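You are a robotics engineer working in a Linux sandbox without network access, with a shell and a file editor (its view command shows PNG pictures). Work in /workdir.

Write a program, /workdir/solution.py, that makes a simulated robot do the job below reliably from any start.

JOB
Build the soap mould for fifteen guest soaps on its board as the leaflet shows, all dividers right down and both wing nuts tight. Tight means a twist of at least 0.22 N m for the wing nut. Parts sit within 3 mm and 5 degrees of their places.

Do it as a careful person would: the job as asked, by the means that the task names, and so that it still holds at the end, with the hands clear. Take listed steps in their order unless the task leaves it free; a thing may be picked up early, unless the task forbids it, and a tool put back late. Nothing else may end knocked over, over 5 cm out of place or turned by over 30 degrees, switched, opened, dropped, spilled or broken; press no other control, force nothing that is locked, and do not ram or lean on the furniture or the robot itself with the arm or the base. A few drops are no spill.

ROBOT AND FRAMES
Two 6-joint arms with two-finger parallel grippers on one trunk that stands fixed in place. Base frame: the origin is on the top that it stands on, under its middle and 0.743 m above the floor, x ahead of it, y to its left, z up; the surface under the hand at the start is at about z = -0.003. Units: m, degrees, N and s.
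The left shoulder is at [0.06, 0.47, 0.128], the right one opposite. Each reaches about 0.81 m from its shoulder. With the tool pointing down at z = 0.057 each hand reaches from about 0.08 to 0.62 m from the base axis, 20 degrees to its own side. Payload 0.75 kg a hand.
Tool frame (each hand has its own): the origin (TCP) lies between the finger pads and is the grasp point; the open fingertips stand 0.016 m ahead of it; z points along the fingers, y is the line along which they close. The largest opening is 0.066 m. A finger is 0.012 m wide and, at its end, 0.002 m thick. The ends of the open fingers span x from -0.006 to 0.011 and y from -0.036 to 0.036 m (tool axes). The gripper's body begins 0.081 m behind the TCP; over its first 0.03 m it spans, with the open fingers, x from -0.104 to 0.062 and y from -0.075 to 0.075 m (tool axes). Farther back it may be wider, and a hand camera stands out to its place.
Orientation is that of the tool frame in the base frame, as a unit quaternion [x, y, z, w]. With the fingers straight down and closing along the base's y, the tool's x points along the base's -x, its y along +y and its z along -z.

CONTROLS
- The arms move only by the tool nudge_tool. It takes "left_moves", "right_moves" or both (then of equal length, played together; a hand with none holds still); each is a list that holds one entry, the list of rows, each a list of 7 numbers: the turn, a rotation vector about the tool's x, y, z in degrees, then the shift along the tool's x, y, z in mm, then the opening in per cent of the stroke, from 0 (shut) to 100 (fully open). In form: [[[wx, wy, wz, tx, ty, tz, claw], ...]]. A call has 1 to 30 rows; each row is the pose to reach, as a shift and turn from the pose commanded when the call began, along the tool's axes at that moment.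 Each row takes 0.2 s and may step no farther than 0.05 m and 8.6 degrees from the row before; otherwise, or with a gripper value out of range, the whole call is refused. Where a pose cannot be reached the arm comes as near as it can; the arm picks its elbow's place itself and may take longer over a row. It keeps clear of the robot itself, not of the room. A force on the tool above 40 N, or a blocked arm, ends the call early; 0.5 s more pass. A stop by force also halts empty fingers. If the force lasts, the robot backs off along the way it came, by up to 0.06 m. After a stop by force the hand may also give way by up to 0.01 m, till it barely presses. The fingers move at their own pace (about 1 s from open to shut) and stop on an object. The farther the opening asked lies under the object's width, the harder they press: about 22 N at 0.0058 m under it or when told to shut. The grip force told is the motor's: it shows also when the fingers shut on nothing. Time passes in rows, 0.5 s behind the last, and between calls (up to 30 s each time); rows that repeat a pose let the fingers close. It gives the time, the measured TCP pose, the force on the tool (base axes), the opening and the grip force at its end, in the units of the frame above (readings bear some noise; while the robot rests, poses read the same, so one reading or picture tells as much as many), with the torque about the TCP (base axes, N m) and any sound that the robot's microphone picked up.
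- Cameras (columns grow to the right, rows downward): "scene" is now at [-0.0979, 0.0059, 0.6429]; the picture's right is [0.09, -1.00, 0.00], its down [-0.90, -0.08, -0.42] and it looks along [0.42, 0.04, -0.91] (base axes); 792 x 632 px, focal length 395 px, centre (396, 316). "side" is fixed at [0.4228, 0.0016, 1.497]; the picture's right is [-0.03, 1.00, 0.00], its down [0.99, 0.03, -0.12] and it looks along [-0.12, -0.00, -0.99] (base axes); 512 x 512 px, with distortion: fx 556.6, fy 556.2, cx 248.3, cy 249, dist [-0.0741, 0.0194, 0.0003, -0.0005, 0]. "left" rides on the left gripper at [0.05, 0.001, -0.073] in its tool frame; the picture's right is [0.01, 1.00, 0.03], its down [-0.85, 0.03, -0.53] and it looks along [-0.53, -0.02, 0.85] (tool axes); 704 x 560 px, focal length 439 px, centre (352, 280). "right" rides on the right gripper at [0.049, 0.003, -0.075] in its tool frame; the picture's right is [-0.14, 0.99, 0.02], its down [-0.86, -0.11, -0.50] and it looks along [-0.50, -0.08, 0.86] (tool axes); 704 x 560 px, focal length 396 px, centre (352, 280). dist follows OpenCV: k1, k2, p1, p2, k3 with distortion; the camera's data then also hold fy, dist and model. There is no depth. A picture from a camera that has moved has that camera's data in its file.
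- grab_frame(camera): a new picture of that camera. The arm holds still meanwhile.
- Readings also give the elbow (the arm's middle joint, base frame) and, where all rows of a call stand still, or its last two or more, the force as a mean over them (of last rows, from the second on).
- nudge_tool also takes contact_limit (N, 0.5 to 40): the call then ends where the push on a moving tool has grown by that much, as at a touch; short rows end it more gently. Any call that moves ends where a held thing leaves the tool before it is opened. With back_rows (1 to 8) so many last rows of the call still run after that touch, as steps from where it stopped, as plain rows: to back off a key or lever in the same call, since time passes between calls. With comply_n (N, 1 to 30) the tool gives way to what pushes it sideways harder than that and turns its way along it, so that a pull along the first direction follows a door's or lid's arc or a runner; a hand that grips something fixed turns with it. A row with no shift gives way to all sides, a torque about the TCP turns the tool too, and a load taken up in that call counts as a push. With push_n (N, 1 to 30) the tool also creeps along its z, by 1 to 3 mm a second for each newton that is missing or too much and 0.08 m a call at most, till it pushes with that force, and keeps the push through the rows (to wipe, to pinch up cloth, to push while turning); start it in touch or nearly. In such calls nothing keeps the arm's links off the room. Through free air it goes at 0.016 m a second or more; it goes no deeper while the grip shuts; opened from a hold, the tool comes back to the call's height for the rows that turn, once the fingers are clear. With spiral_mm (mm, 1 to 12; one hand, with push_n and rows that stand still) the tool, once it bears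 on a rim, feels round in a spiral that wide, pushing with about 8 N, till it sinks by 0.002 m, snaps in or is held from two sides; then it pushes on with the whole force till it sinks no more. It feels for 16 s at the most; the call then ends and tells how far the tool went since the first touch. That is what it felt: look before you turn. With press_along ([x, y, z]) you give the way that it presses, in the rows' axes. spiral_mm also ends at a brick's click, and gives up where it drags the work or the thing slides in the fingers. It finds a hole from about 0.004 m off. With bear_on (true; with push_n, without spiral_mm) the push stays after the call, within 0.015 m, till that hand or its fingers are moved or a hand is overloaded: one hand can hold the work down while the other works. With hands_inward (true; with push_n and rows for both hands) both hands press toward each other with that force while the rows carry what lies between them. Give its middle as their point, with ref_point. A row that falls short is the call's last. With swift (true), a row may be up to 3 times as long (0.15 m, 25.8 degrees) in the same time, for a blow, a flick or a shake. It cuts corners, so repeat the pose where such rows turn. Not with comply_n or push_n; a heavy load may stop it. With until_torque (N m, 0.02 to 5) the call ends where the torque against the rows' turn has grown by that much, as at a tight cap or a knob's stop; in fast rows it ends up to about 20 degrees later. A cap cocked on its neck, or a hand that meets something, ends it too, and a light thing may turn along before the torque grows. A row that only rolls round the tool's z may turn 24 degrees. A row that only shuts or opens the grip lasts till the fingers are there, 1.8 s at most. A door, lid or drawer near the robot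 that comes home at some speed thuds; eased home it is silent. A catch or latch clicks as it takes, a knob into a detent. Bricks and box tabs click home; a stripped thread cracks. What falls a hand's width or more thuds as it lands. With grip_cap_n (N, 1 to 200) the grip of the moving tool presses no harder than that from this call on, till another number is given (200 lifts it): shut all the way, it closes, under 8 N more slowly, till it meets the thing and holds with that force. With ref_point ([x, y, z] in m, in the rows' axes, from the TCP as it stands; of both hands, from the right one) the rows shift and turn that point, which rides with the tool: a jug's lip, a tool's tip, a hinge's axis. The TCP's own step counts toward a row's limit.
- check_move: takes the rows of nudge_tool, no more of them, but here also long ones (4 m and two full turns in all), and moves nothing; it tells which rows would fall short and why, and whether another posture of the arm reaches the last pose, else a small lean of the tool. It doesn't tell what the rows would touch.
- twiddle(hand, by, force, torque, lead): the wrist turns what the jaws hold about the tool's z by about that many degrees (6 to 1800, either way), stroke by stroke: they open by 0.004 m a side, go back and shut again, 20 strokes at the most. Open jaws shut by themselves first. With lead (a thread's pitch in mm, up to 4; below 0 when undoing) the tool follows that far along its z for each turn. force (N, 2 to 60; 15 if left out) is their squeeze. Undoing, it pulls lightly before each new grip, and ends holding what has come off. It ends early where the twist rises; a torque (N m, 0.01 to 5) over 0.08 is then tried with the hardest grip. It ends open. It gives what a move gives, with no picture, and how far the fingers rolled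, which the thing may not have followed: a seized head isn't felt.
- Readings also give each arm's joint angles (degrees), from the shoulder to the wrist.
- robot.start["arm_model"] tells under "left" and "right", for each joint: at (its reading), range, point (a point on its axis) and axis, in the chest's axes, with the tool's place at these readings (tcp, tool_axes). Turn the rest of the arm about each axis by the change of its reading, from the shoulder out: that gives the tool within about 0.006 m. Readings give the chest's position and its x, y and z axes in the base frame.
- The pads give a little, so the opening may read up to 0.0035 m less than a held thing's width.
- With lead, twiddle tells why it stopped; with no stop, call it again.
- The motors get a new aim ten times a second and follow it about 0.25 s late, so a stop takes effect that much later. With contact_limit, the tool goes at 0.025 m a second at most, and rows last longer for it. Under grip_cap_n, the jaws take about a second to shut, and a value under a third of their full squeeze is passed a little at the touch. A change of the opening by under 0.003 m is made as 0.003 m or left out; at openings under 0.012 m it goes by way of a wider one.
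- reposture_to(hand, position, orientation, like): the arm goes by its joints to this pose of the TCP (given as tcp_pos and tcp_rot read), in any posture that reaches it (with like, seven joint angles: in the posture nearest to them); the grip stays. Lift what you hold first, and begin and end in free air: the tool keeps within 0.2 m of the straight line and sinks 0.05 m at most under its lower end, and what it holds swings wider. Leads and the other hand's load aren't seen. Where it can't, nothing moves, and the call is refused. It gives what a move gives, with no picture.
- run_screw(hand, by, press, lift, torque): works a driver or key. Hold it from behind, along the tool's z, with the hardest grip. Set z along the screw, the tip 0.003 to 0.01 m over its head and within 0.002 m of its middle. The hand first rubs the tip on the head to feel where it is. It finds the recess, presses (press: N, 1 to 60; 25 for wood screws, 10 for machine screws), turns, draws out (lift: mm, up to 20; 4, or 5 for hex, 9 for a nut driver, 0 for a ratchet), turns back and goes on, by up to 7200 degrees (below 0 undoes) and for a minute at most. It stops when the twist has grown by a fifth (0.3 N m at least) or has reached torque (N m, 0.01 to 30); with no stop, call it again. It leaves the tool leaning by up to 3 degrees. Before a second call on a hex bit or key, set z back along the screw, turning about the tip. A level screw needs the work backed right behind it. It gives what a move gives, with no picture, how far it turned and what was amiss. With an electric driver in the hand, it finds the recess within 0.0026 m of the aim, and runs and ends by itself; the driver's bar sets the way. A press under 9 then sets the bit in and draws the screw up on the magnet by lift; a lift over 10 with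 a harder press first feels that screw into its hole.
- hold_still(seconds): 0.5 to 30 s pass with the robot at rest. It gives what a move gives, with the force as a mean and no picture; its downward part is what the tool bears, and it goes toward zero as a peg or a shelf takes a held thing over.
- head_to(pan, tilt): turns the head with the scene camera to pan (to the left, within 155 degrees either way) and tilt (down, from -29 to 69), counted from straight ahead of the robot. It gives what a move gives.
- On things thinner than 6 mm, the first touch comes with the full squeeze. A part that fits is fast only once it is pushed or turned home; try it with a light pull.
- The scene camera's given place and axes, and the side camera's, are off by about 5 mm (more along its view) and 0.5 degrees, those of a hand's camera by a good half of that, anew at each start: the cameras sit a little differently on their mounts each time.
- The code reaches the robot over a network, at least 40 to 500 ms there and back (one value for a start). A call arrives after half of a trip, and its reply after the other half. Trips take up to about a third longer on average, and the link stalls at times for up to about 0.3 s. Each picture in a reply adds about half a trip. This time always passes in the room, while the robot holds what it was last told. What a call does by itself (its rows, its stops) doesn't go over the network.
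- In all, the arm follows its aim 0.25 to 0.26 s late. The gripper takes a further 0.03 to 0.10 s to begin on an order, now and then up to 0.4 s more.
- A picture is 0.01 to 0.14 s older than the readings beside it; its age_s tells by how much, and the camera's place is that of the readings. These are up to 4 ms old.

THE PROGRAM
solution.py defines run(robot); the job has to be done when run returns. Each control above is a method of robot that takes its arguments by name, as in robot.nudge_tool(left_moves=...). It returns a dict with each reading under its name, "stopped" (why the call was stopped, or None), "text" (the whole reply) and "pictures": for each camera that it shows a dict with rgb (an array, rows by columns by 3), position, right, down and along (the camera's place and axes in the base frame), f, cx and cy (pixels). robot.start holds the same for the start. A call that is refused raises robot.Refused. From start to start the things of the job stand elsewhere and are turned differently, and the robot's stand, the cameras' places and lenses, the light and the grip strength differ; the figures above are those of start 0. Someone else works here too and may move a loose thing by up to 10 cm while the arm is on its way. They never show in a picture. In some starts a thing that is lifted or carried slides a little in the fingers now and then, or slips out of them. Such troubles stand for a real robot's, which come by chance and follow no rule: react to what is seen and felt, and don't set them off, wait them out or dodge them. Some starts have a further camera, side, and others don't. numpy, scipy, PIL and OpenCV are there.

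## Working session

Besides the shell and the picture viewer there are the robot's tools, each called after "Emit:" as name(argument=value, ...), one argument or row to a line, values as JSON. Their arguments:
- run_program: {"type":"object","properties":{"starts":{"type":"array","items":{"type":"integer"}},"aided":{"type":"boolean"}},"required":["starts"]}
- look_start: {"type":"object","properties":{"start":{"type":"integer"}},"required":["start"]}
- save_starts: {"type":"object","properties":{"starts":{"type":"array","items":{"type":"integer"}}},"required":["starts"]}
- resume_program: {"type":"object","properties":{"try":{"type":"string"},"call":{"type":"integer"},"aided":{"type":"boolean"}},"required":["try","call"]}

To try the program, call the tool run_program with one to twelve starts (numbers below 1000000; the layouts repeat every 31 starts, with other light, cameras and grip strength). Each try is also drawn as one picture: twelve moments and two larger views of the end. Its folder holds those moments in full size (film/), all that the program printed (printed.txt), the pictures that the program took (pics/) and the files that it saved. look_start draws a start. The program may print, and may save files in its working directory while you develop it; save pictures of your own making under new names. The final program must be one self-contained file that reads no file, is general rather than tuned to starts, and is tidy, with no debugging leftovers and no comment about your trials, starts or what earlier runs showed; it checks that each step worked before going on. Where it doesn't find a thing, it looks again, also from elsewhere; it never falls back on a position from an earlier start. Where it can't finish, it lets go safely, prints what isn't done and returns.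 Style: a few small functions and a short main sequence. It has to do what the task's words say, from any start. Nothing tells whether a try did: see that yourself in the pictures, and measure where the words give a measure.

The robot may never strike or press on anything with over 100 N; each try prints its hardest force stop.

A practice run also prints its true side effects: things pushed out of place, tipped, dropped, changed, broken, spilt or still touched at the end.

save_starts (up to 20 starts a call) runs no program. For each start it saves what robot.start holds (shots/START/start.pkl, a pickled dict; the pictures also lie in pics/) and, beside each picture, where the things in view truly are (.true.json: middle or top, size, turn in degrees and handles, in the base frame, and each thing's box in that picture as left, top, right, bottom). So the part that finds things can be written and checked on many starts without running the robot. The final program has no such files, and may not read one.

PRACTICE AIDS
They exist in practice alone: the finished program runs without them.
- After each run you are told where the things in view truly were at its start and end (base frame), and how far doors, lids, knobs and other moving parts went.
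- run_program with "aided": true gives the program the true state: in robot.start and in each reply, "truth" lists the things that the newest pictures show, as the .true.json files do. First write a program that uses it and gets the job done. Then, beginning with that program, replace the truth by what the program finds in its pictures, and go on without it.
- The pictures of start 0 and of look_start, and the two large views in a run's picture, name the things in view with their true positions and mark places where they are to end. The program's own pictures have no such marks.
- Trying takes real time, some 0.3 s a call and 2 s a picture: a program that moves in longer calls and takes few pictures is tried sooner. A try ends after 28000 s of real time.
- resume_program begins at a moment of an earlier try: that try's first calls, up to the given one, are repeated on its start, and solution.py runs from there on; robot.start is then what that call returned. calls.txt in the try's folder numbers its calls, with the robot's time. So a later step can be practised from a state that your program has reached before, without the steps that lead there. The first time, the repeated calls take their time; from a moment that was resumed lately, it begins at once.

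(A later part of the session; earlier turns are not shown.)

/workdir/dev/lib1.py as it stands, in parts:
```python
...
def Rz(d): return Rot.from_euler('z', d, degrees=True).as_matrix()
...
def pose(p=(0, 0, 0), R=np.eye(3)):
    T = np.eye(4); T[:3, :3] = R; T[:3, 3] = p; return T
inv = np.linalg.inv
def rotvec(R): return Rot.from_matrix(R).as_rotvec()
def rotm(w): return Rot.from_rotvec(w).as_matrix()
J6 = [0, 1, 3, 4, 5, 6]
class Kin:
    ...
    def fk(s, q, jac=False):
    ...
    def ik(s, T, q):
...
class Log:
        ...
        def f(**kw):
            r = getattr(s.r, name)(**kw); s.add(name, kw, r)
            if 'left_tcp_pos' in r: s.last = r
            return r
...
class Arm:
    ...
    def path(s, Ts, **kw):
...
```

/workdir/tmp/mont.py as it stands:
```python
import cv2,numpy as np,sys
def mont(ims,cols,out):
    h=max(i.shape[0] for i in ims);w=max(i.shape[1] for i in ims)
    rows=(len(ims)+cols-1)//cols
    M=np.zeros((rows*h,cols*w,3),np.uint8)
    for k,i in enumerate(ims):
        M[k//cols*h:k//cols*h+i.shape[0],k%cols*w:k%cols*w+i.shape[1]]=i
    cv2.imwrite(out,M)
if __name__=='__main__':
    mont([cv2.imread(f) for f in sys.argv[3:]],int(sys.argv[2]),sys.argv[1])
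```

View /workdir/tmp/m.png

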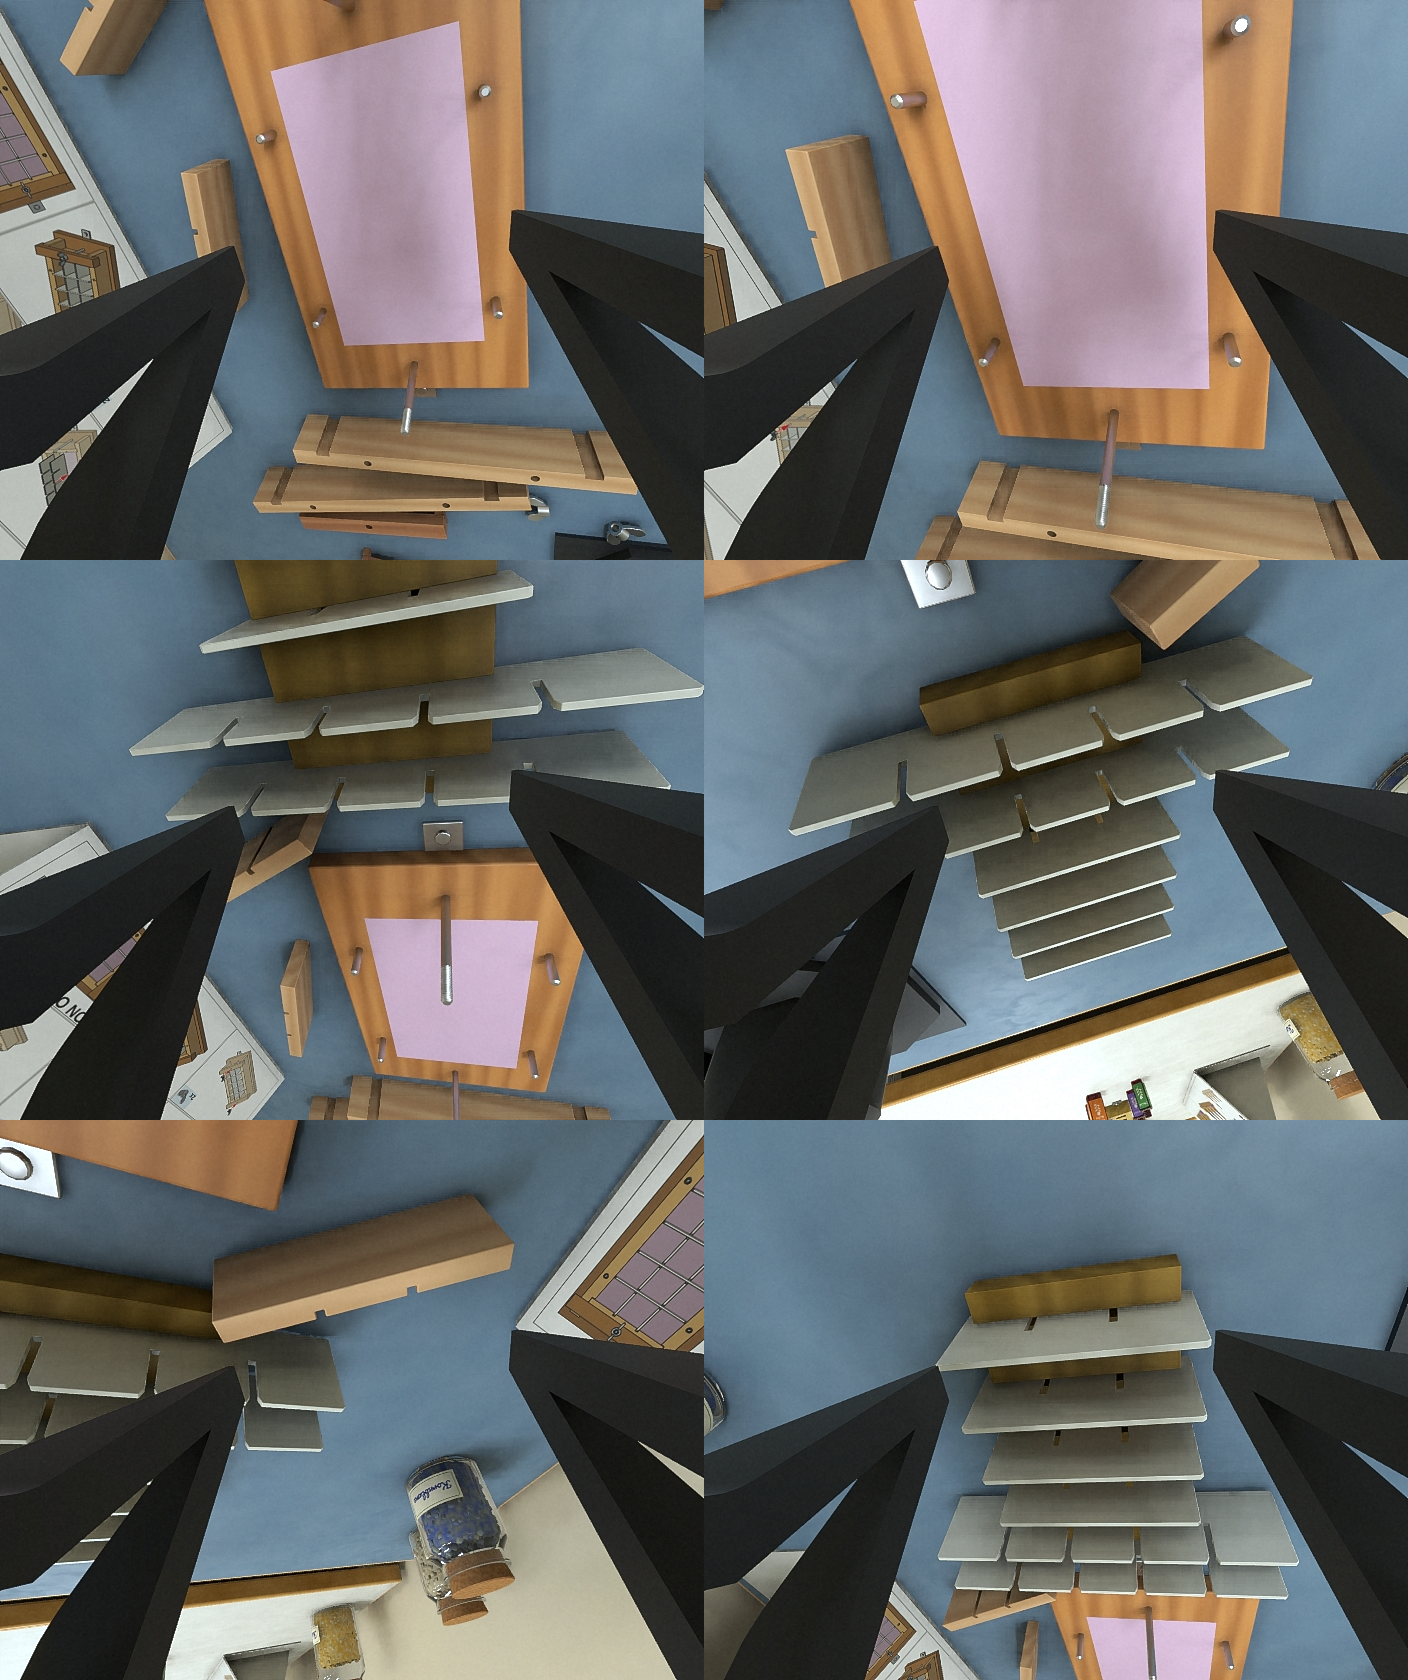

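View /workdir/tmp/m1.png

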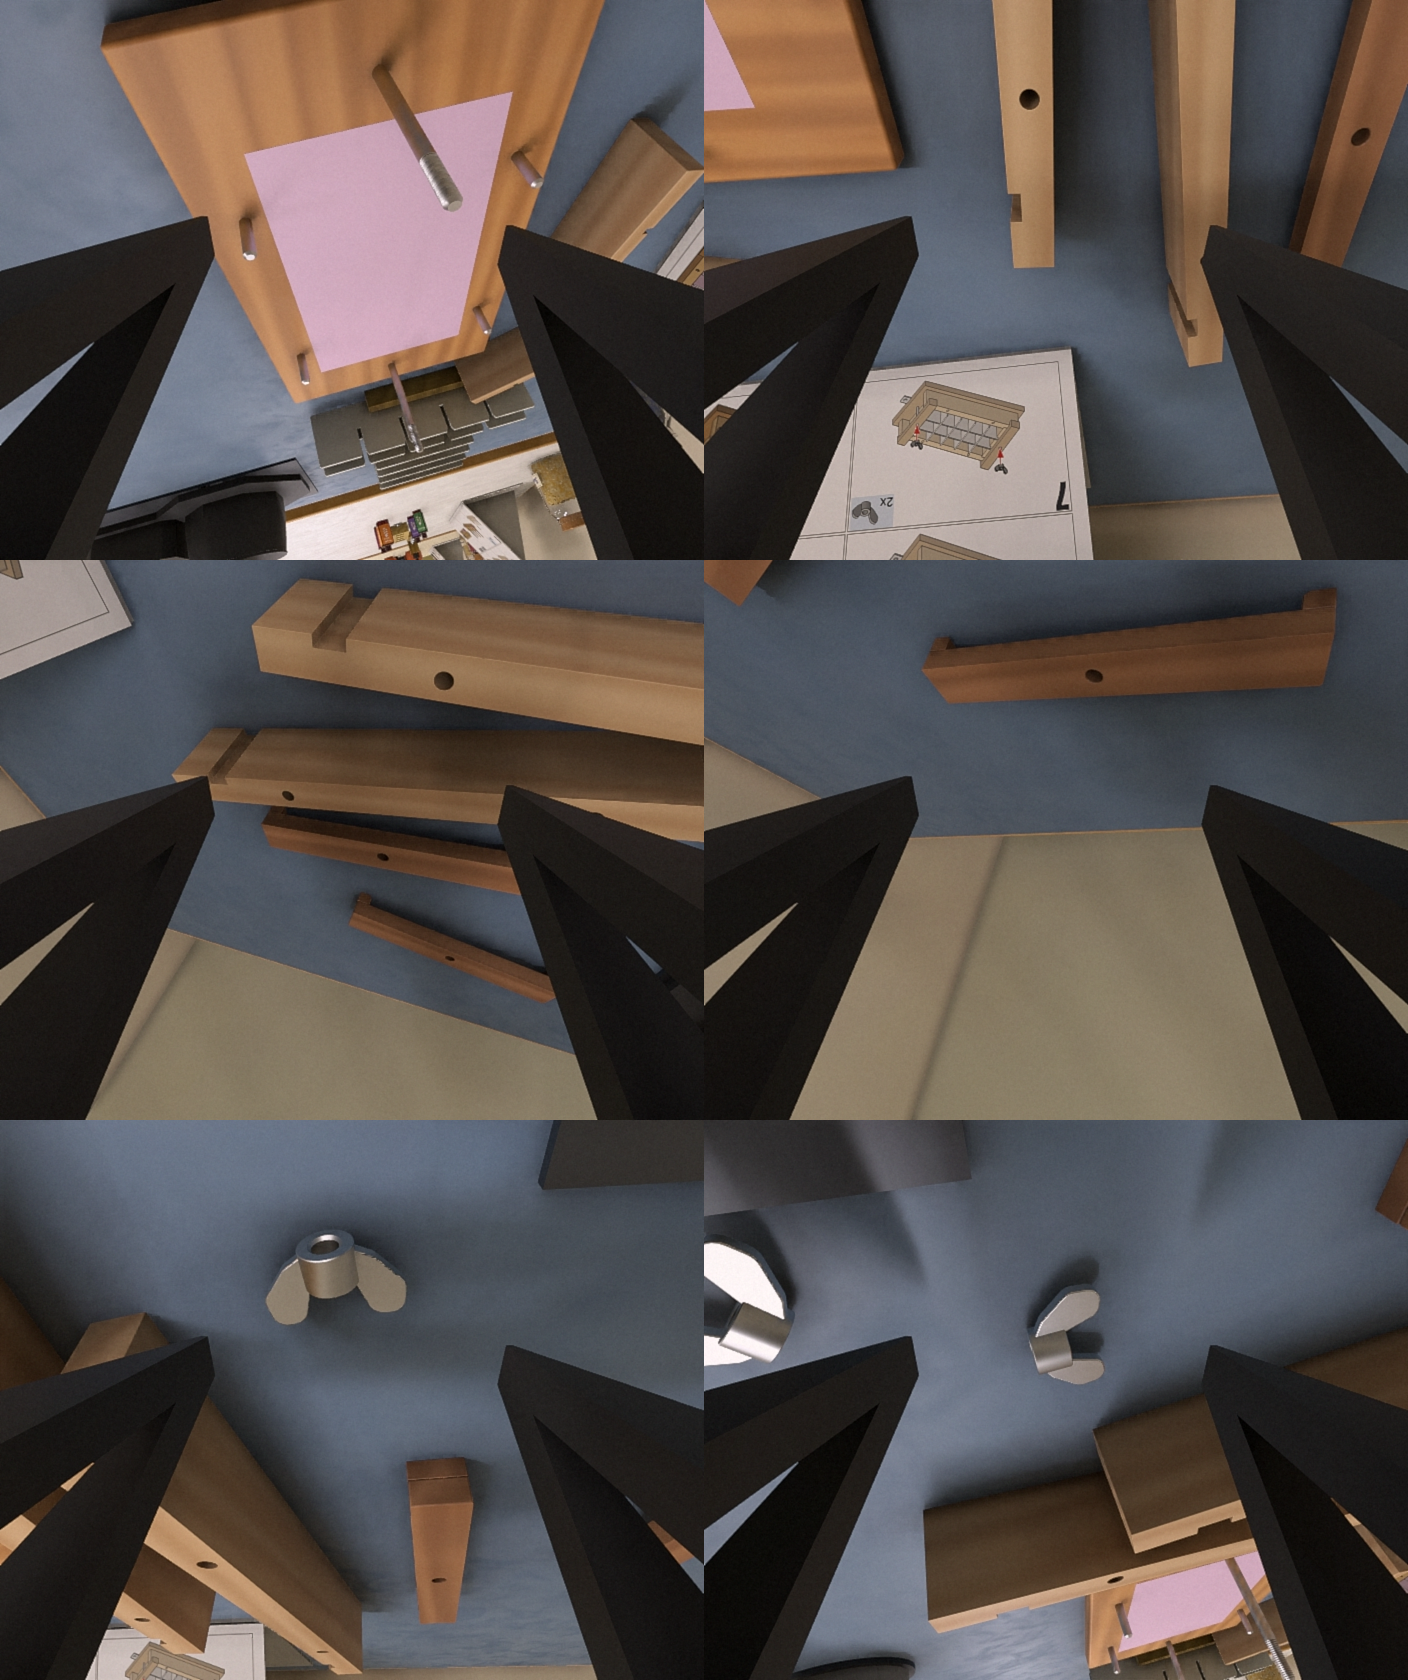

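```bash
cd /workdir; cat > dev/an1.py <<'E'
import sys; sys.path.insert(0,'dev')
from lib1 import *
log=pickle.load(open('runs/005_start0/log.pkl','rb'))
K={s:Kin(log[0]['r'],s) for s in('left','right')}
np.set_printoptions(precision=2,formatter={'float':lambda x:'%5.2f'%x})
n=0
for e in log:
    if 'cmd' in e and e['side']=='right':
        s=e['side'];r=e['r'];k=K[s]
        q=np.radians(r[s+'_joint angles'])[J6]
        T=pose(r[s+'_tcp_pos'],Rot.from_quat(r[s+'_tcp_rot']).as_matrix())
        qc=k.ik(e['cmd'],q);qm=k.ik(T,q)
        _,J=k.fk(q,True)
        tau=J.T@np.r_[r[s+'_force'],r[s+'_moment']]
        n+=1
        if 10<n<24: continue
        print((e.get('tag') or '')[:2],np.degrees(qm-qc),'mm',(T-e['cmd'])[:3,3]*1e3,'tau',tau, np.degrees(qm-q) if n<10 else '')
E
python3 dev/an1.py | head -62
```

```text
 [ 0.50  1.39 -0.14 -0.22  0.14  0.34] mm [ 3.80  1.70 -5.20] tau [ 0.27  0.08 -3.79  0.31 -1.85  0.09] [-0.07 -0.09  0.01 -0.12  0.03 -0.08]
 [-0.28  0.53  0.33 -0.25  0.15 -0.49] mm [ 3.12 -0.80 -6.11] tau [-0.48  3.32  6.39 -0.25  5.27 -0.01] [-0.00  0.13 -0.14  0.00  0.14 -0.03]
 [ 5.75  0.05 -3.05 -6.26 -0.12  2.97] mm [-34.35  0.70 -1.71] tau [ 0.03 -1.09 -0.08 -0.01  0.87  0.11] [ 0.04  1.45 -3.05  0.22  1.57  0.31]
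 [ 6.15 -2.13  7.41 -6.80 -4.83  6.44] mm [-27.02  1.68 -20.11] tau [ 0.58 -0.77 -5.90 -0.00 -4.28  0.07] [ 0.01  0.01 -0.10 -0.08  0.08  0.06]
 [ 6.13 -3.30  8.63 -6.62 -5.37  6.25] mm [-28.70  0.81 -17.11] tau [ 0.73  1.27 -2.14  0.21 -2.34  0.02] [-0.03 -0.05  0.02 -0.04  0.04  0.04]
 [ 6.45 -3.77  5.11 -8.02 -5.69  7.26] mm [-23.00  0.66 -6.30] tau [-0.14 -0.41 -5.27  0.30 -2.90 -0.02] [-0.09 -0.07 -0.03  0.06  0.08 -0.10]
 [ 4.28 -4.26  4.56 -0.59 -7.12 -1.84] mm [-16.40 -0.96 -3.78] tau [-1.11  0.40 -3.89  0.67 -1.69 -0.05] [-0.13  0.00  0.02  0.12  0.09 -0.27]
 [ 4.99 -6.48 10.70 -6.09 -6.89  5.21] mm [-25.90 -3.30  0.51] tau [-0.16  2.74  6.37  0.34  3.99 -0.00] [-0.00 -0.10  0.10  0.07 -0.15 -0.03]
 [ 4.86 -8.19 14.33 -6.45 -8.22  4.31] mm [-25.93 -2.50  2.41] tau [-0.41  2.83  6.53  0.10  4.96  0.02] [ 0.00  0.04 -0.12  0.11  0.08  0.00]
 [ 4.30 -1.47  5.99 -6.55 -4.52  4.82] mm [-16.00 -1.31 -17.43] tau [ 0.45 -0.47 -5.85 -0.26 -4.29 -0.02] 
 [ 4.54 -4.89  7.73 -6.16 -5.20  4.99] mm [-20.80 -4.20  1.20] tau [-0.81  1.54  5.37 -0.01  3.27 -0.05] 
st [ 4.59 -4.60  7.30 -6.26 -5.10  5.04] mm [-20.20 -2.80  1.20] tau [-0.99  1.91  5.97 -0.05  3.61 -0.05] 
st [ 4.69 -4.74  7.04 -6.47 -5.27  5.15] mm [-19.57 -1.52  3.72] tau [-0.49 -1.93 -1.23 -0.19  0.12 -0.01] 
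st [ 4.70 -4.77  6.94 -6.68 -5.43  5.52] mm [-18.53 -1.11  4.52] tau [ 0.06 -1.96 -0.87 -0.18  0.05 -0.06] 
st [ 4.57 -4.69  6.82 -6.49 -5.43  5.46] mm [-17.79 -1.07  4.30] tau [-0.27 -2.60 -2.54 -0.32 -0.80 -0.02] 
st [ 4.46 -4.38  6.50 -6.35 -5.11  5.19] mm [-17.24 -1.20  3.26] tau [-0.34 -1.54 -0.46 -0.29  0.14 -0.05] 
st [ 4.44 -4.65  6.60 -6.23 -5.39  5.15] mm [-17.19 -0.91  4.79] tau [-0.23 -2.53 -2.15 -0.30 -0.60  0.00] 
st [ 4.29 -4.33  6.41 -6.25 -5.40  5.00] mm [-15.63 -0.79  3.11] tau [-0.44 -1.56 -0.57 -0.31  0.06 -0.05] 
st [ 4.20 -4.30  6.35 -6.11 -5.31  4.87] mm [-15.38 -1.14  2.99] tau [-0.06 -2.02 -1.56 -0.20 -0.50 -0.04] 
st [ 4.42 -4.12  6.09 -6.31 -5.16  5.55] mm [-16.01 -0.26  2.76] tau [-0.27 -2.57 -2.29 -0.20 -0.72 -0.06] 
st [ 4.60 -4.03  6.69 -6.10 -5.00  5.62] mm [-19.28 -1.94 -0.91] tau [ 0.59 -0.06  1.60  0.40  1.20 -0.01] 
st [ 4.69 -3.80  6.85 -6.17 -4.80  5.40] mm [-20.33 -2.69 -3.49] tau [ 0.12  1.25  4.49  0.35  3.09  0.00] 
st [ 4.78 -3.58  7.01 -6.24 -4.83  5.64] mm [-20.99 -2.71 -6.01] tau [ 0.31  0.30  1.18  0.26  1.08  0.06] 
st [ 4.76 -3.39  7.23 -6.06 -4.90  5.75] mm [-21.74 -2.80 -8.64] tau [ 0.08  1.72  2.19  0.19  1.08  0.04] 
st [ 4.74 -3.18  7.35 -6.08 -4.76  5.31] mm [-21.99 -3.47 -10.90] tau [ 0.10  2.25  2.54  0.31  1.04  0.08] 
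st [ 4.79 -2.99  7.49 -6.06 -4.97  5.40] mm [-22.43 -2.81 -13.18] tau [ 0.29  2.80  2.54  0.40  0.86  0.04] 
st [ 4.91 -2.86  7.71 -6.19 -5.13  5.57] mm [-23.07 -2.52 -15.38] tau [ 0.77  1.50 -1.08  0.40 -1.34 -0.02] 
st [ 5.01 -2.58  7.76 -6.35 -4.89  5.83] mm [-23.70 -2.90 -17.80] tau [ 0.68  2.97  1.23  0.48 -0.25  0.04] 
st [ 4.99 -2.45  7.62 -6.22 -4.71  5.80] mm [-24.03 -2.45 -18.15] tau [ 0.38  3.52  2.37  0.43  0.38  0.04] 
st [ 4.99 -2.44  7.62 -6.24 -4.77  5.47] mm [-23.85 -1.98 -18.21] tau [ 0.40  3.13  1.51  0.38 -0.23  0.03] 
st [ 5.13 -2.55  7.74 -6.31 -4.69  5.63] mm [-25.06 -1.88 -17.90] tau [ 0.35  3.20  1.43  0.42 -0.36  0.05] 
st [ 5.03 -2.65  7.88 -6.32 -4.77  5.67] mm [-24.47 -2.24 -17.81] tau [-0.24  3.66  2.35  0.20  0.12  0.06] 
st [ 5.09 -2.58  7.67 -6.43 -4.44  5.83] mm [-24.67 -2.08 -17.24] tau [ 0.38  3.46  2.19  0.44  0.15  0.08] 
st [ 5.09 -2.93  7.89 -6.60 -4.84  5.54] mm [-24.06 -1.69 -15.40] tau [ 0.36  2.18 -0.06  0.33 -0.88  0.07] 
st [ 5.09 -2.98  8.06 -6.55 -5.10  5.57] mm [-24.14 -1.07 -15.87] tau [ 0.50  1.99 -0.84  0.22 -1.41  0.02] 
st [ 5.13 -3.10  8.36 -6.56 -5.05  5.75] mm [-25.12 -1.82 -16.47] tau [ 0.46  3.51  1.43  0.50 -0.39  0.08] 
st [ 4.88 -3.28  8.10 -6.75 -5.21  5.49] mm [-22.04 -2.17 -13.37] tau [ 0.00  2.31  0.54  0.17 -0.76 -0.01] 
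st [ 4.76 -3.45  7.86 -6.85 -5.34  5.35] mm [-20.26 -1.99 -10.60] tau [-0.19  1.71 -0.81 -0.16 -1.61 -0.06] 
st [ 4.72 -3.52  7.42 -6.65 -5.21  5.34] mm [-19.97 -1.08 -7.84] tau [ 0.18 -0.21 -3.14 -0.21 -2.43 -0.03] 
st [ 4.73 -3.79  7.46 -6.71 -5.61  5.25] mm [-19.37 -0.44 -5.71] tau [ 0.16 -1.45 -4.69 -0.31 -3.22 -0.03] 
st [ 4.71 -3.99  7.41 -6.50 -5.49  5.17] mm [-19.96 -0.78 -4.00] tau [-0.08 -0.93 -3.77 -0.34 -2.89 -0.05] 
st [ 4.78 -4.16  7.39 -6.77 -5.48  5.71] mm [-19.65 -1.18 -2.51] tau [ 0.05 -1.08 -2.27 -0.19 -1.50 -0.06] 
st [ 4.74 -4.41  7.43 -6.81 -5.40  5.54] mm [-19.43 -2.15 -0.75] tau [ 0.06 -2.32 -3.78 -0.31 -1.60 -0.04] 
st [ 4.68 -4.60  7.27 -6.53 -5.30  5.29] mm [-19.70 -2.10  1.50] tau [-0.06 -0.30  0.83 -0.07  0.55 -0.05] 
pl [ 4.73 -4.41  6.73 -6.65 -4.73  5.02] mm [-19.60 -2.18  2.65] tau [ 0.03 -2.41 -3.06 -0.31 -1.00 -0.06] 
ho [ 4.74 -4.41  6.78 -6.65 -4.77  5.03] mm [-19.70 -2.18  2.45] tau [-0.35 -2.48 -3.16 -0.44 -1.00 -0.03] 
di [ 4.82 -3.64  7.18 -6.59 -5.26  5.43] mm [-20.30 -1.38 -6.05] tau [-0.03 -1.13 -3.00 -0.09 -1.57 -0.02] 
pl [ 4.47 -4.38  7.51 -6.14 -4.93  5.86] mm [-20.46 -3.86 -0.57] tau [-0.43  2.19  6.13  0.35  3.64  0.01] 
ho [ 4.50 -4.32  7.38 -6.25 -4.91  5.90] mm [-20.16 -3.46 -0.37] tau [-0.81  1.92  5.86  0.20  3.54  0.04] 
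di [ 4.73 -3.12  7.20 -6.51 -4.78  5.53] mm [-20.76 -2.26 -9.27] tau [ 0.24  0.49 -0.74  0.11 -0.57  0.02] 
pl [ 4.99 -3.40  8.11 -6.60 -5.14  5.50] mm [-23.53 -1.15 -12.46] tau [ 0.34  1.78 -0.90  0.04 -1.62  0.04] 
ho [ 4.84 -3.34  8.00 -6.38 -5.00  5.32] mm [-23.13 -1.45 -12.46] tau [ 0.59  2.50 -0.19  0.21 -1.45  0.03] 
di [ 4.87 -4.20  8.22 -6.58 -5.24  5.34] mm [-23.03 -2.15 -6.36] tau [-0.28  1.56  0.88  0.08  0.19  0.01] 
pl [ 4.21 -4.83  6.73 -6.69 -5.14  4.98] mm [-15.53 -3.24  6.04] tau [ 0.52 -2.94 -2.79 -0.05 -0.53 -0.08] 
ho [ 4.27 -4.84  6.83 -6.60 -5.18  5.15] mm [-16.43 -3.14  5.54] tau [-0.36 -2.39 -1.77 -0.32 -0.08 -0.00] 
di [ 4.52 -3.43  7.12 -6.45 -5.28  5.34] mm [-18.93 -2.34 -7.76] tau [-0.39  1.72  2.06  0.02  0.74  0.02] 
pl [ 4.73 -2.06  7.45 -6.35 -5.10  5.62] mm [-20.96 -1.34 -19.98] tau [-0.20  3.46  1.46  0.15 -0.69 -0.02] 
ho [ 4.76 -2.07  7.35 -6.45 -5.03  5.64] mm [-20.76 -1.24 -19.28] tau [-0.06  4.05  2.48  0.29 -0.31  0.01] 
di [ 5.00 -3.44  7.59 -6.68 -5.37  5.63] mm [-21.96 -0.94 -8.98] tau [ 0.16  0.58 -0.38  0.17 -0.85  0.03] 
pl [ 5.08 -2.91  7.09 -6.64 -5.65  5.33] mm [-21.07  2.19 -11.82] tau [ 0.48 -0.64 -5.39 -0.15 -4.29 -0.03] 
ho [ 5.02 -2.92  7.17 -6.53 -5.68  5.38] mm [-21.07  1.89 -12.22] tau [ 0.33 -0.95 -5.85 -0.21 -4.49 -0.00] 
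di [ 4.93 -3.81  7.40 -6.49 -5.38  5.35] mm [-21.57 -0.51 -6.12] tau [ 0.28 -1.49 -4.77 -0.03 -2.81 -0.00] 
```

```bash
cd /workdir; cat > dev/vis1.py <<'E'
import sys,glob; sys.path.insert(0,'/workdir/dev'); sys.path.insert(0,'/workdir/tmp')
from lib1 import *
from mont import mont
from scipy.optimize import least_squares
def load(run):
    log=pickle.load(open(run+'/log.pkl','rb'))
    files=[f for f in sorted(glob.glob(run+'/pics/*.png'),key=lambda f:int(f.split('/')[-1].split('_')[0])) if '/000_' not in f]
    V=[];last=log[0]['r'];i=0
    for n,e in enumerate(log[1:]):
        if 'clock' in e['r']: last=e['r']
        for c,p in e['r']['pictures'].items():
            v=dict(p);v['cam']=c;v['file']=files[i];i+=1;assert c in v['file']
            v['T']=pose(p['position'],Rot.from_matrix(np.c_[p['right'],p['down'],p['along']]).as_matrix());v['last']=last;v['n']=n+1
            v['bgr']=cv2.imread(v['file']);v['truth']=e['r'].get('truth');V.append(v)
    return log,V
def proj(v,T,P,f=None):
    Q=(P-T[:3,3])@T[:3,:3]
    return Q[...,:2]/Q[...,2:]*(f or v['f'])+[v['cx']-.5,v['cy']-.5]
def samp(im,uv):
    s=uv.shape[:-1];m=uv.reshape(s[0],-1,2).astype(np.float32)
    return cv2.remap(im,m,None,cv2.INTER_LINEAR,borderMode=cv2.BORDER_REPLICATE).reshape(*s,-1)
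def search(v,uv,n,r):
    if 'im' not in v: v['im']=cv2.GaussianBlur(v['bgr'].astype(np.float32),(0,0),0.7)
    o=np.arange(-r-1,r+1.01,.5);t=n@[[0,1],[-1,0]]
    pr=sum(samp(v['im'],uv[:,None]+o[:,None]*n[:,None]+k*t[:,None]) for k in(-1,0,1))/3
    g=np.linalg.norm(pr[:,2:]-pr[:,:-2],axis=2);o=o[1:-1]
    k=g[:,1:-1].argmax(1)+1;i=np.arange(len(k))
    a,b,c=g[i,k-1],g[i,k],g[i,k+1]
    d=o[k]+.25*(a-c)/np.minimum(a-2*b+c,-1e-6)
    ok=(b>6)&(b>=a)&(b>=c)&(pr.max(2).min(1)>55)
    return d,ok,b
def ray(v,T,uv):
    d=T[:3,:3]@np.r_[(np.array(uv)-[v['cx']-.5,v['cy']-.5])/v['f'],1];return T[:3,3],d
def onz(v,T,uv,z):
    o,d=ray(v,T,uv);return o+d*(z-o[2])/d[2]
E
cat > dev/an2.py <<'E'
from vis1 import *
log,V=load('/workdir/runs/005_start0')
v=V[0]
def pink(v):
    b,g,r=cv2.split(cv2.GaussianBlur(v['bgr'],(0,0),1).astype(float))
    m=((r>g*1.06)&(b>g*1.03)&(r>110)).astype(np.uint8)
    n,l,st,_=cv2.connectedComponentsWithStats(cv2.morphologyEx(m,cv2.MORPH_OPEN,np.ones((5,5))))
    return (l==1+st[1:,4].argmax()).astype(np.uint8) if n>1 else m*0
c=max(cv2.findContours(pink(v),0,1)[0],key=len)
P=np.array([onz(v,v['T'],p[0],.012) for p in c]);print(cv2.minAreaRect((P[:,:2]*1000).astype(np.float32)))
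ims=[]
(cx,cy),_,a=cv2.minAreaRect((P[:,:2]*1000).astype(np.float32))
for v in V[1:14]+V[22:35]:
    im=v['bgr'].copy()
    cv2.polylines(im,[proj(v,v['T'],P).astype(np.int32)],True,(0,255,0),2)
    ims.append(cv2.resize(im,None,fx=.35,fy=.35,interpolation=cv2.INTER_AREA))
mont(ims,6,'/workdir/tmp/m.png')
E
cd dev; python3 an2.py
```

```text
((286.8581237792969, -0.6857528686523438), (109.83960723876953, 209.77073669433594), 1.550193190574646)
```

View /workdir/tmp/m.png

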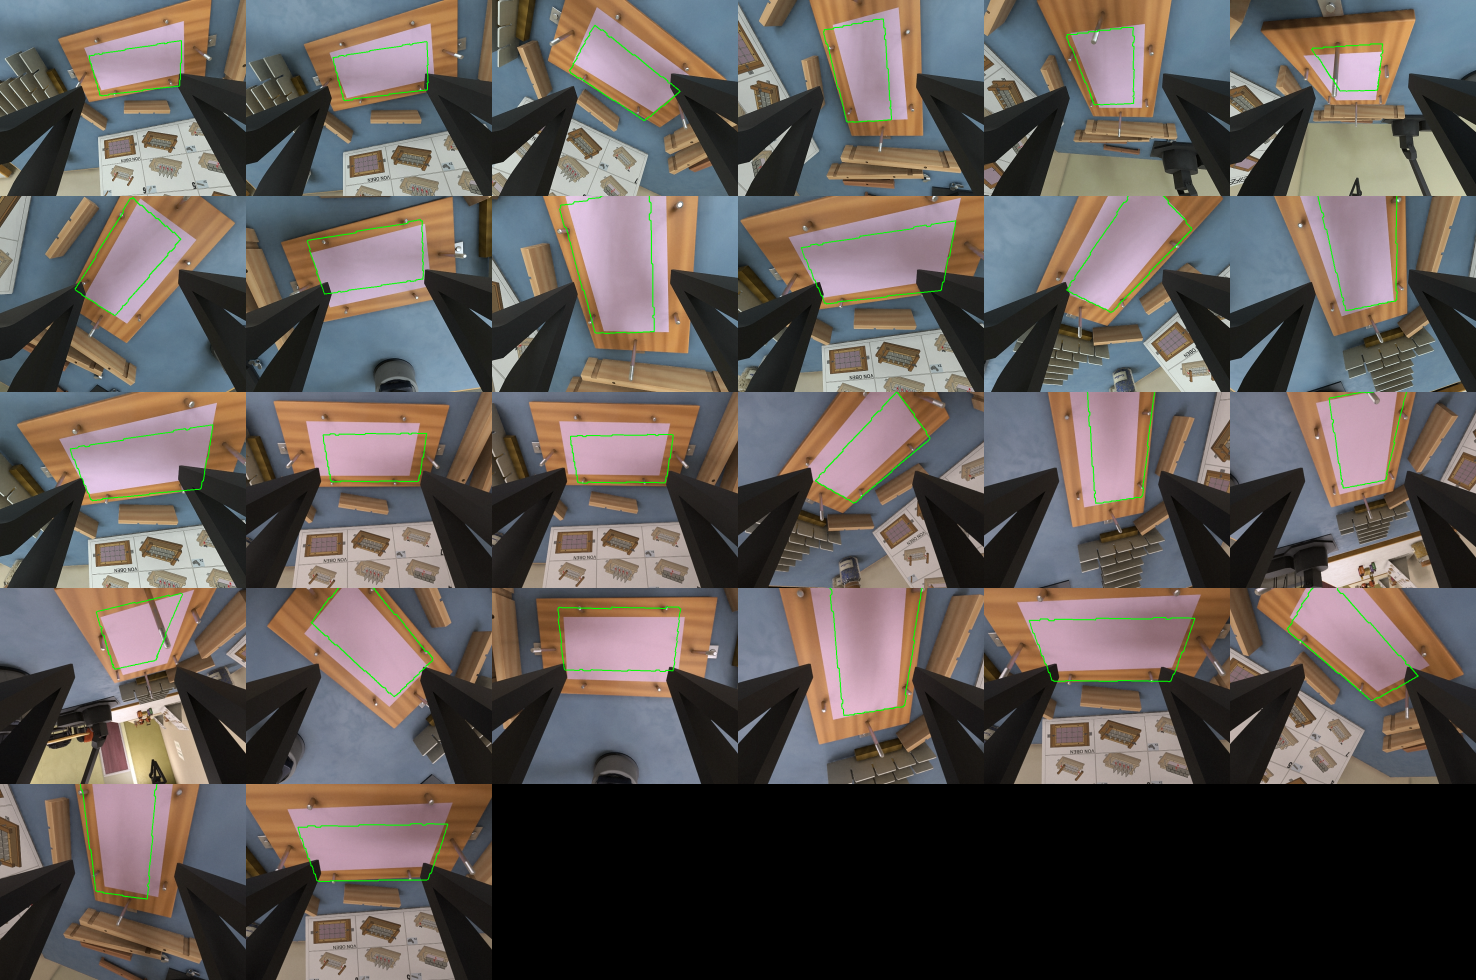

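```bash
cd /workdir; cat > dev/an3.py <<'E'
from vis1 import *
log,V=load('/workdir/runs/005_start0')
B=pose([.2868,-.0007,.012],Rz(91.55))
def pinkf(v):
    b,g,r=cv2.split(cv2.GaussianBlur(v['bgr'],(0,0),1).astype(float))
    m=((r>g*1.06)&(b>g*1.0)&(r>130)).astype(np.uint8)
    n,l,st,_=cv2.connectedComponentsWithStats(cv2.morphologyEx(m,cv2.MORPH_OPEN,np.ones((5,5))))
    m=(l==1+st[1:,4].argmax()).astype(np.float32)
    dark=np.maximum(np.maximum(r,g),b)<60
    return np.repeat((cv2.GaussianBlur(m,(0,0),1)*100+100*~dark)[...,None],3,2).astype(np.float32)
def rect(a,b,z,N=30,m=.008):
    P=[];D=[]
    for s in(-1,1):
        for t in np.linspace(-1,1,N): P.append([t*(a-m),s*b,z]);D.append([1,0,0])
        for t in np.linspace(-1,1,N): P.append([s*a,t*(b-m),z]);D.append([0,1,0])
    return np.array(P),np.array(D,float)
def upd(T,x): return T@pose(x[:3],rotm(x[3:]))
def meas(v,T,P,D,r,w=None):
    uv=proj(v,T,P);t=proj(v,T,P+D*1e-4)-uv;t/=np.linalg.norm(t,axis=1)[:,None];n=t@[[0,1],[-1,0]]
    d,ok,g=search(w or v,uv,n,r);H,W=v['bgr'].shape[:2]
    e=uv+d[:,None]*n
    ok&=(e>3).all(1)&(e<[W-4,H-4]).all(1)
    return e,n,ok
U=[V[0]]+V[1:14]+[V[15]]+V[22:36]
for v in U:
    T=inv(B)@v['T'];w={'im':pinkf(v)}
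    P,D=rect(.106,.057,0)
    for r in(45,35,25,15,8,4,2,2):
        e,n,ok=meas(v,T,P,D,r,w if r>3 else None)
        f=lambda x:np.r_[((proj(v,upd(T,x),P)-e)*n).sum(1)[ok],x[:3]*r*100,x[3:]*r*2]
        s=least_squares(f,np.zeros(6),loss='soft_l1',f_scale=r/6);T=upd(T,s.x)
    v['C']=T;print(v['file'][-13:],ok.sum(),np.median(abs(s.fun)).round(3),end=' | ')
pickle.dump([(v['file'],v['C']) for v in U],open('/workdir/tmp/C.pkl','wb'))
print()
M=[meas(v,v['C'],P,D,2) for v in U]
def f(x):
    P,_=rect(.106,x[0],0);fs={'scene':1,'left':x[1],'right':x[2]}
    return np.concatenate([((proj(v,upd(v['C'],x[3+6*i:9+6*i]),P,v['f']*fs[v['cam']])-e)*n).sum(1)[ok] for i,(v,(e,n,ok)) in enumerate(zip(U,M))])
s=least_squares(f,np.r_[.057,1,1,np.zeros(6*len(U))],loss='soft_l1',f_scale=.2,x_scale='jac',max_nfev=30);print(s.x[:3]*[1000,1,1],np.median(abs(s.fun)))
np.set_printoptions(formatter={'float':lambda x:'%6.2f'%x})
for i,v in enumerate(U):
    v['C']=upd(v['C'],s.x[3+6*i:9+6*i]);T=B@v['C']
    print(v['file'][-13:],(T-v['T'])[:3,3]*1000,np.degrees(rotvec(T[:3,:3]@v['T'][:3,:3].T)),v['last'].get(v['cam']+'_joint angles'))
pickle.dump([(v['file'],v['C']) for v in U],open('/workdir/tmp/C.pkl','wb'))
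E
cd dev; time python3 an3.py
```

```text
005_scene.png 120 0.108 | 007_right.png 119 0.042 | 009_right.png 117 0.032 | 012_right.png 107 0.031 | 014_right.png 120 0.05 | 016_right.png 119 0.026 | 019_right.png 98 0.131 | 021_right.png 120 0.027 | 023_right.png 99 0.047 | 026_right.png 87 0.056 | 028_right.png 105 0.041 | 031_right.png 89 0.029 | 033_right.png 86 0.042 | 036_right.png 104 0.04 | 041_right.png 118 0.055 | /059_left.png 117 0.043 | /061_left.png 120 0.048 | /064_left.png 100 0.041 | /066_left.png 90 0.053 | /068_left.png 107 0.04 | /071_left.png 118 0.039 | /073_left.png 109 0.032 | /075_left.png 110 0.055 | /078_left.png 82 0.045 | /080_left.png 113 0.046 | /083_left.png 88 0.033 | /085_left.png 83 0.044 | /088_left.png 111 0.05 | /090_left.png 118 0.037 | 
[57.0386  1.0006  1.0001] 0.04246253152652607
005_scene.png [  3.92   2.90  -6.59] [ -0.15   0.03  -0.19] None
007_right.png [ -1.91  11.29 -10.20] [ -0.73  -4.95  -5.01] [70.9, 32.3, 0.0, 35.9, -0.2, 112.7, 70.7]
009_right.png [ -4.41  12.38 -12.62] [ -1.84  -4.38  -5.91] [64.5, 45.7, 0.0, 13.1, 8.5, 125.0, 69.4]
012_right.png [ -1.59  12.16  -7.44] [ -0.29  -5.47  -3.12] [72.5, 19.9, 0.0, 68.6, -6.7, 92.0, 27.7]
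014_right.png [ -4.65  12.03  -4.29] [ -0.68  -5.51  -3.05] [68.1, 19.3, 0.0, 68.9, -6.6, 91.8, -21.9]
016_right.png [ -0.46  10.76  -2.10] [ -1.99  -2.67  -1.44] [54.5, -8.0, 0.0, 113.0, 11.2, 53.1, -42.2]
019_right.png [ -3.07   3.27   2.60] [ -4.24   0.09   0.76] [36.3, -13.6, 0.0, 137.8, 57.0, 38.0, -98.4]
021_right.png [ -7.67  11.06  -1.51] [ -0.94  -5.28  -3.25] [65.0, 23.4, 0.0, 62.8, -6.2, 91.3, -69.8]
023_right.png [ -8.75   7.76  -0.73] [ -0.87  -5.27  -3.83] [65.3, 32.4, 0.0, 47.6, -6.6, 97.9, -115.3]
026_right.png [ -4.94  12.30  -4.24] [ -0.74  -5.43  -2.09] [67.7, 26.1, 0.0, 72.8, -6.6, 81.2, -21.9]
028_right.png [ -0.25   9.39  -8.28] [ -0.24  -5.25  -2.34] [71.2, 26.4, 0.0, 69.8, -6.7, 82.5, 71.8]
031_right.png [ -0.99   6.93  -7.23] [ -0.11  -5.30  -3.00] [72.4, 30.7, 0.0, 57.4, -6.7, 90.4, 116.7]
033_right.png [ -3.80   5.70  -4.54] [ -0.29  -5.33  -3.35] [70.6, 35.2, 0.0, 49.2, -6.6, 94.0, 159.5]
036_right.png [ -0.47   9.49  -8.51] [ -0.21  -5.42  -2.59] [72.6, 27.2, 0.0, 66.3, -6.7, 86.8, 73.4]
041_right.png [  2.61   9.26  -1.16] [ -2.85  -2.96  -1.23] [38.1, -12.9, 0.0, 123.2, 4.2, 58.1, -54.2]
/059_left.png [  2.92   1.18 -11.96] [  3.36  -3.04   2.03] [71.9, 42.6, 0.0, 17.4, -0.1, 120.8, 71.7]
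/061_left.png [  2.15   1.64  -5.21] [  1.81  -3.39   2.06] [71.6, 43.8, 0.0, 15.1, 0.7, 122.1, 71.7]
/064_left.png [  5.95  -1.55   0.58] [  1.17  -4.10  -0.40] [79.7, 21.0, 0.0, 67.1, -13.8, 91.9, 34.3]
/066_left.png [  4.95  -2.81   3.13] [  1.37  -3.72  -0.38] [75.7, 19.4, 0.0, 67.9, -14.0, 91.5, -15.0]
/068_left.png [  6.04  -2.85   1.23] [  2.30  -3.16  -1.97] [64.6, -9.9, 0.0, 113.8, -1.8, 49.6, -28.0]
/071_left.png [ -0.26  -4.46  -2.43] [  2.50  -1.85  -4.03] [46.5, -17.9, 0.0, 139.8, 52.5, 27.0, -91.6]
/073_left.png [  2.35  -4.05   4.43] [  1.80  -3.29  -0.14] [72.0, 23.0, 0.0, 62.2, -13.2, 91.1, -63.3]
/075_left.png [  0.22  -4.11   3.84] [  2.16  -3.15   0.49] [72.0, 32.3, 0.0, 46.3, -13.8, 97.7, -110.1]
/078_left.png [  4.61  -3.47   3.37] [  1.53  -3.69  -1.21] [73.8, 26.4, 0.0, 71.3, -13.8, 81.4, -14.7]
/080_left.png [  4.16   0.09  -1.63] [  1.64  -4.33  -1.01] [76.8, 27.4, 0.0, 68.0, -14.0, 82.6, 77.9]
/083_left.png [  2.64  -0.32  -1.99] [  1.83  -4.19  -0.17] [78.3, 32.1, 0.0, 55.0, -14.0, 90.6, 122.3]
/085_left.png [ -0.05  -0.82  -0.81] [  2.06  -4.02   0.22] [76.6, 36.7, 0.0, 46.1, -14.0, 94.7, 164.4]
/088_left.png [  4.47  -0.11  -1.45] [  1.48  -4.37  -0.74] [78.8, 28.6, 0.0, 64.0, -13.9, 87.3, 79.6]
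/090_left.png [  4.53  -3.34   0.18] [  2.32  -2.67  -3.00] [60.1, -7.1, 0.0, 124.5, 1.1, 35.7, -33.9]
real	0m4.800s
user	0m4.274s
sys	0m0.673s
```

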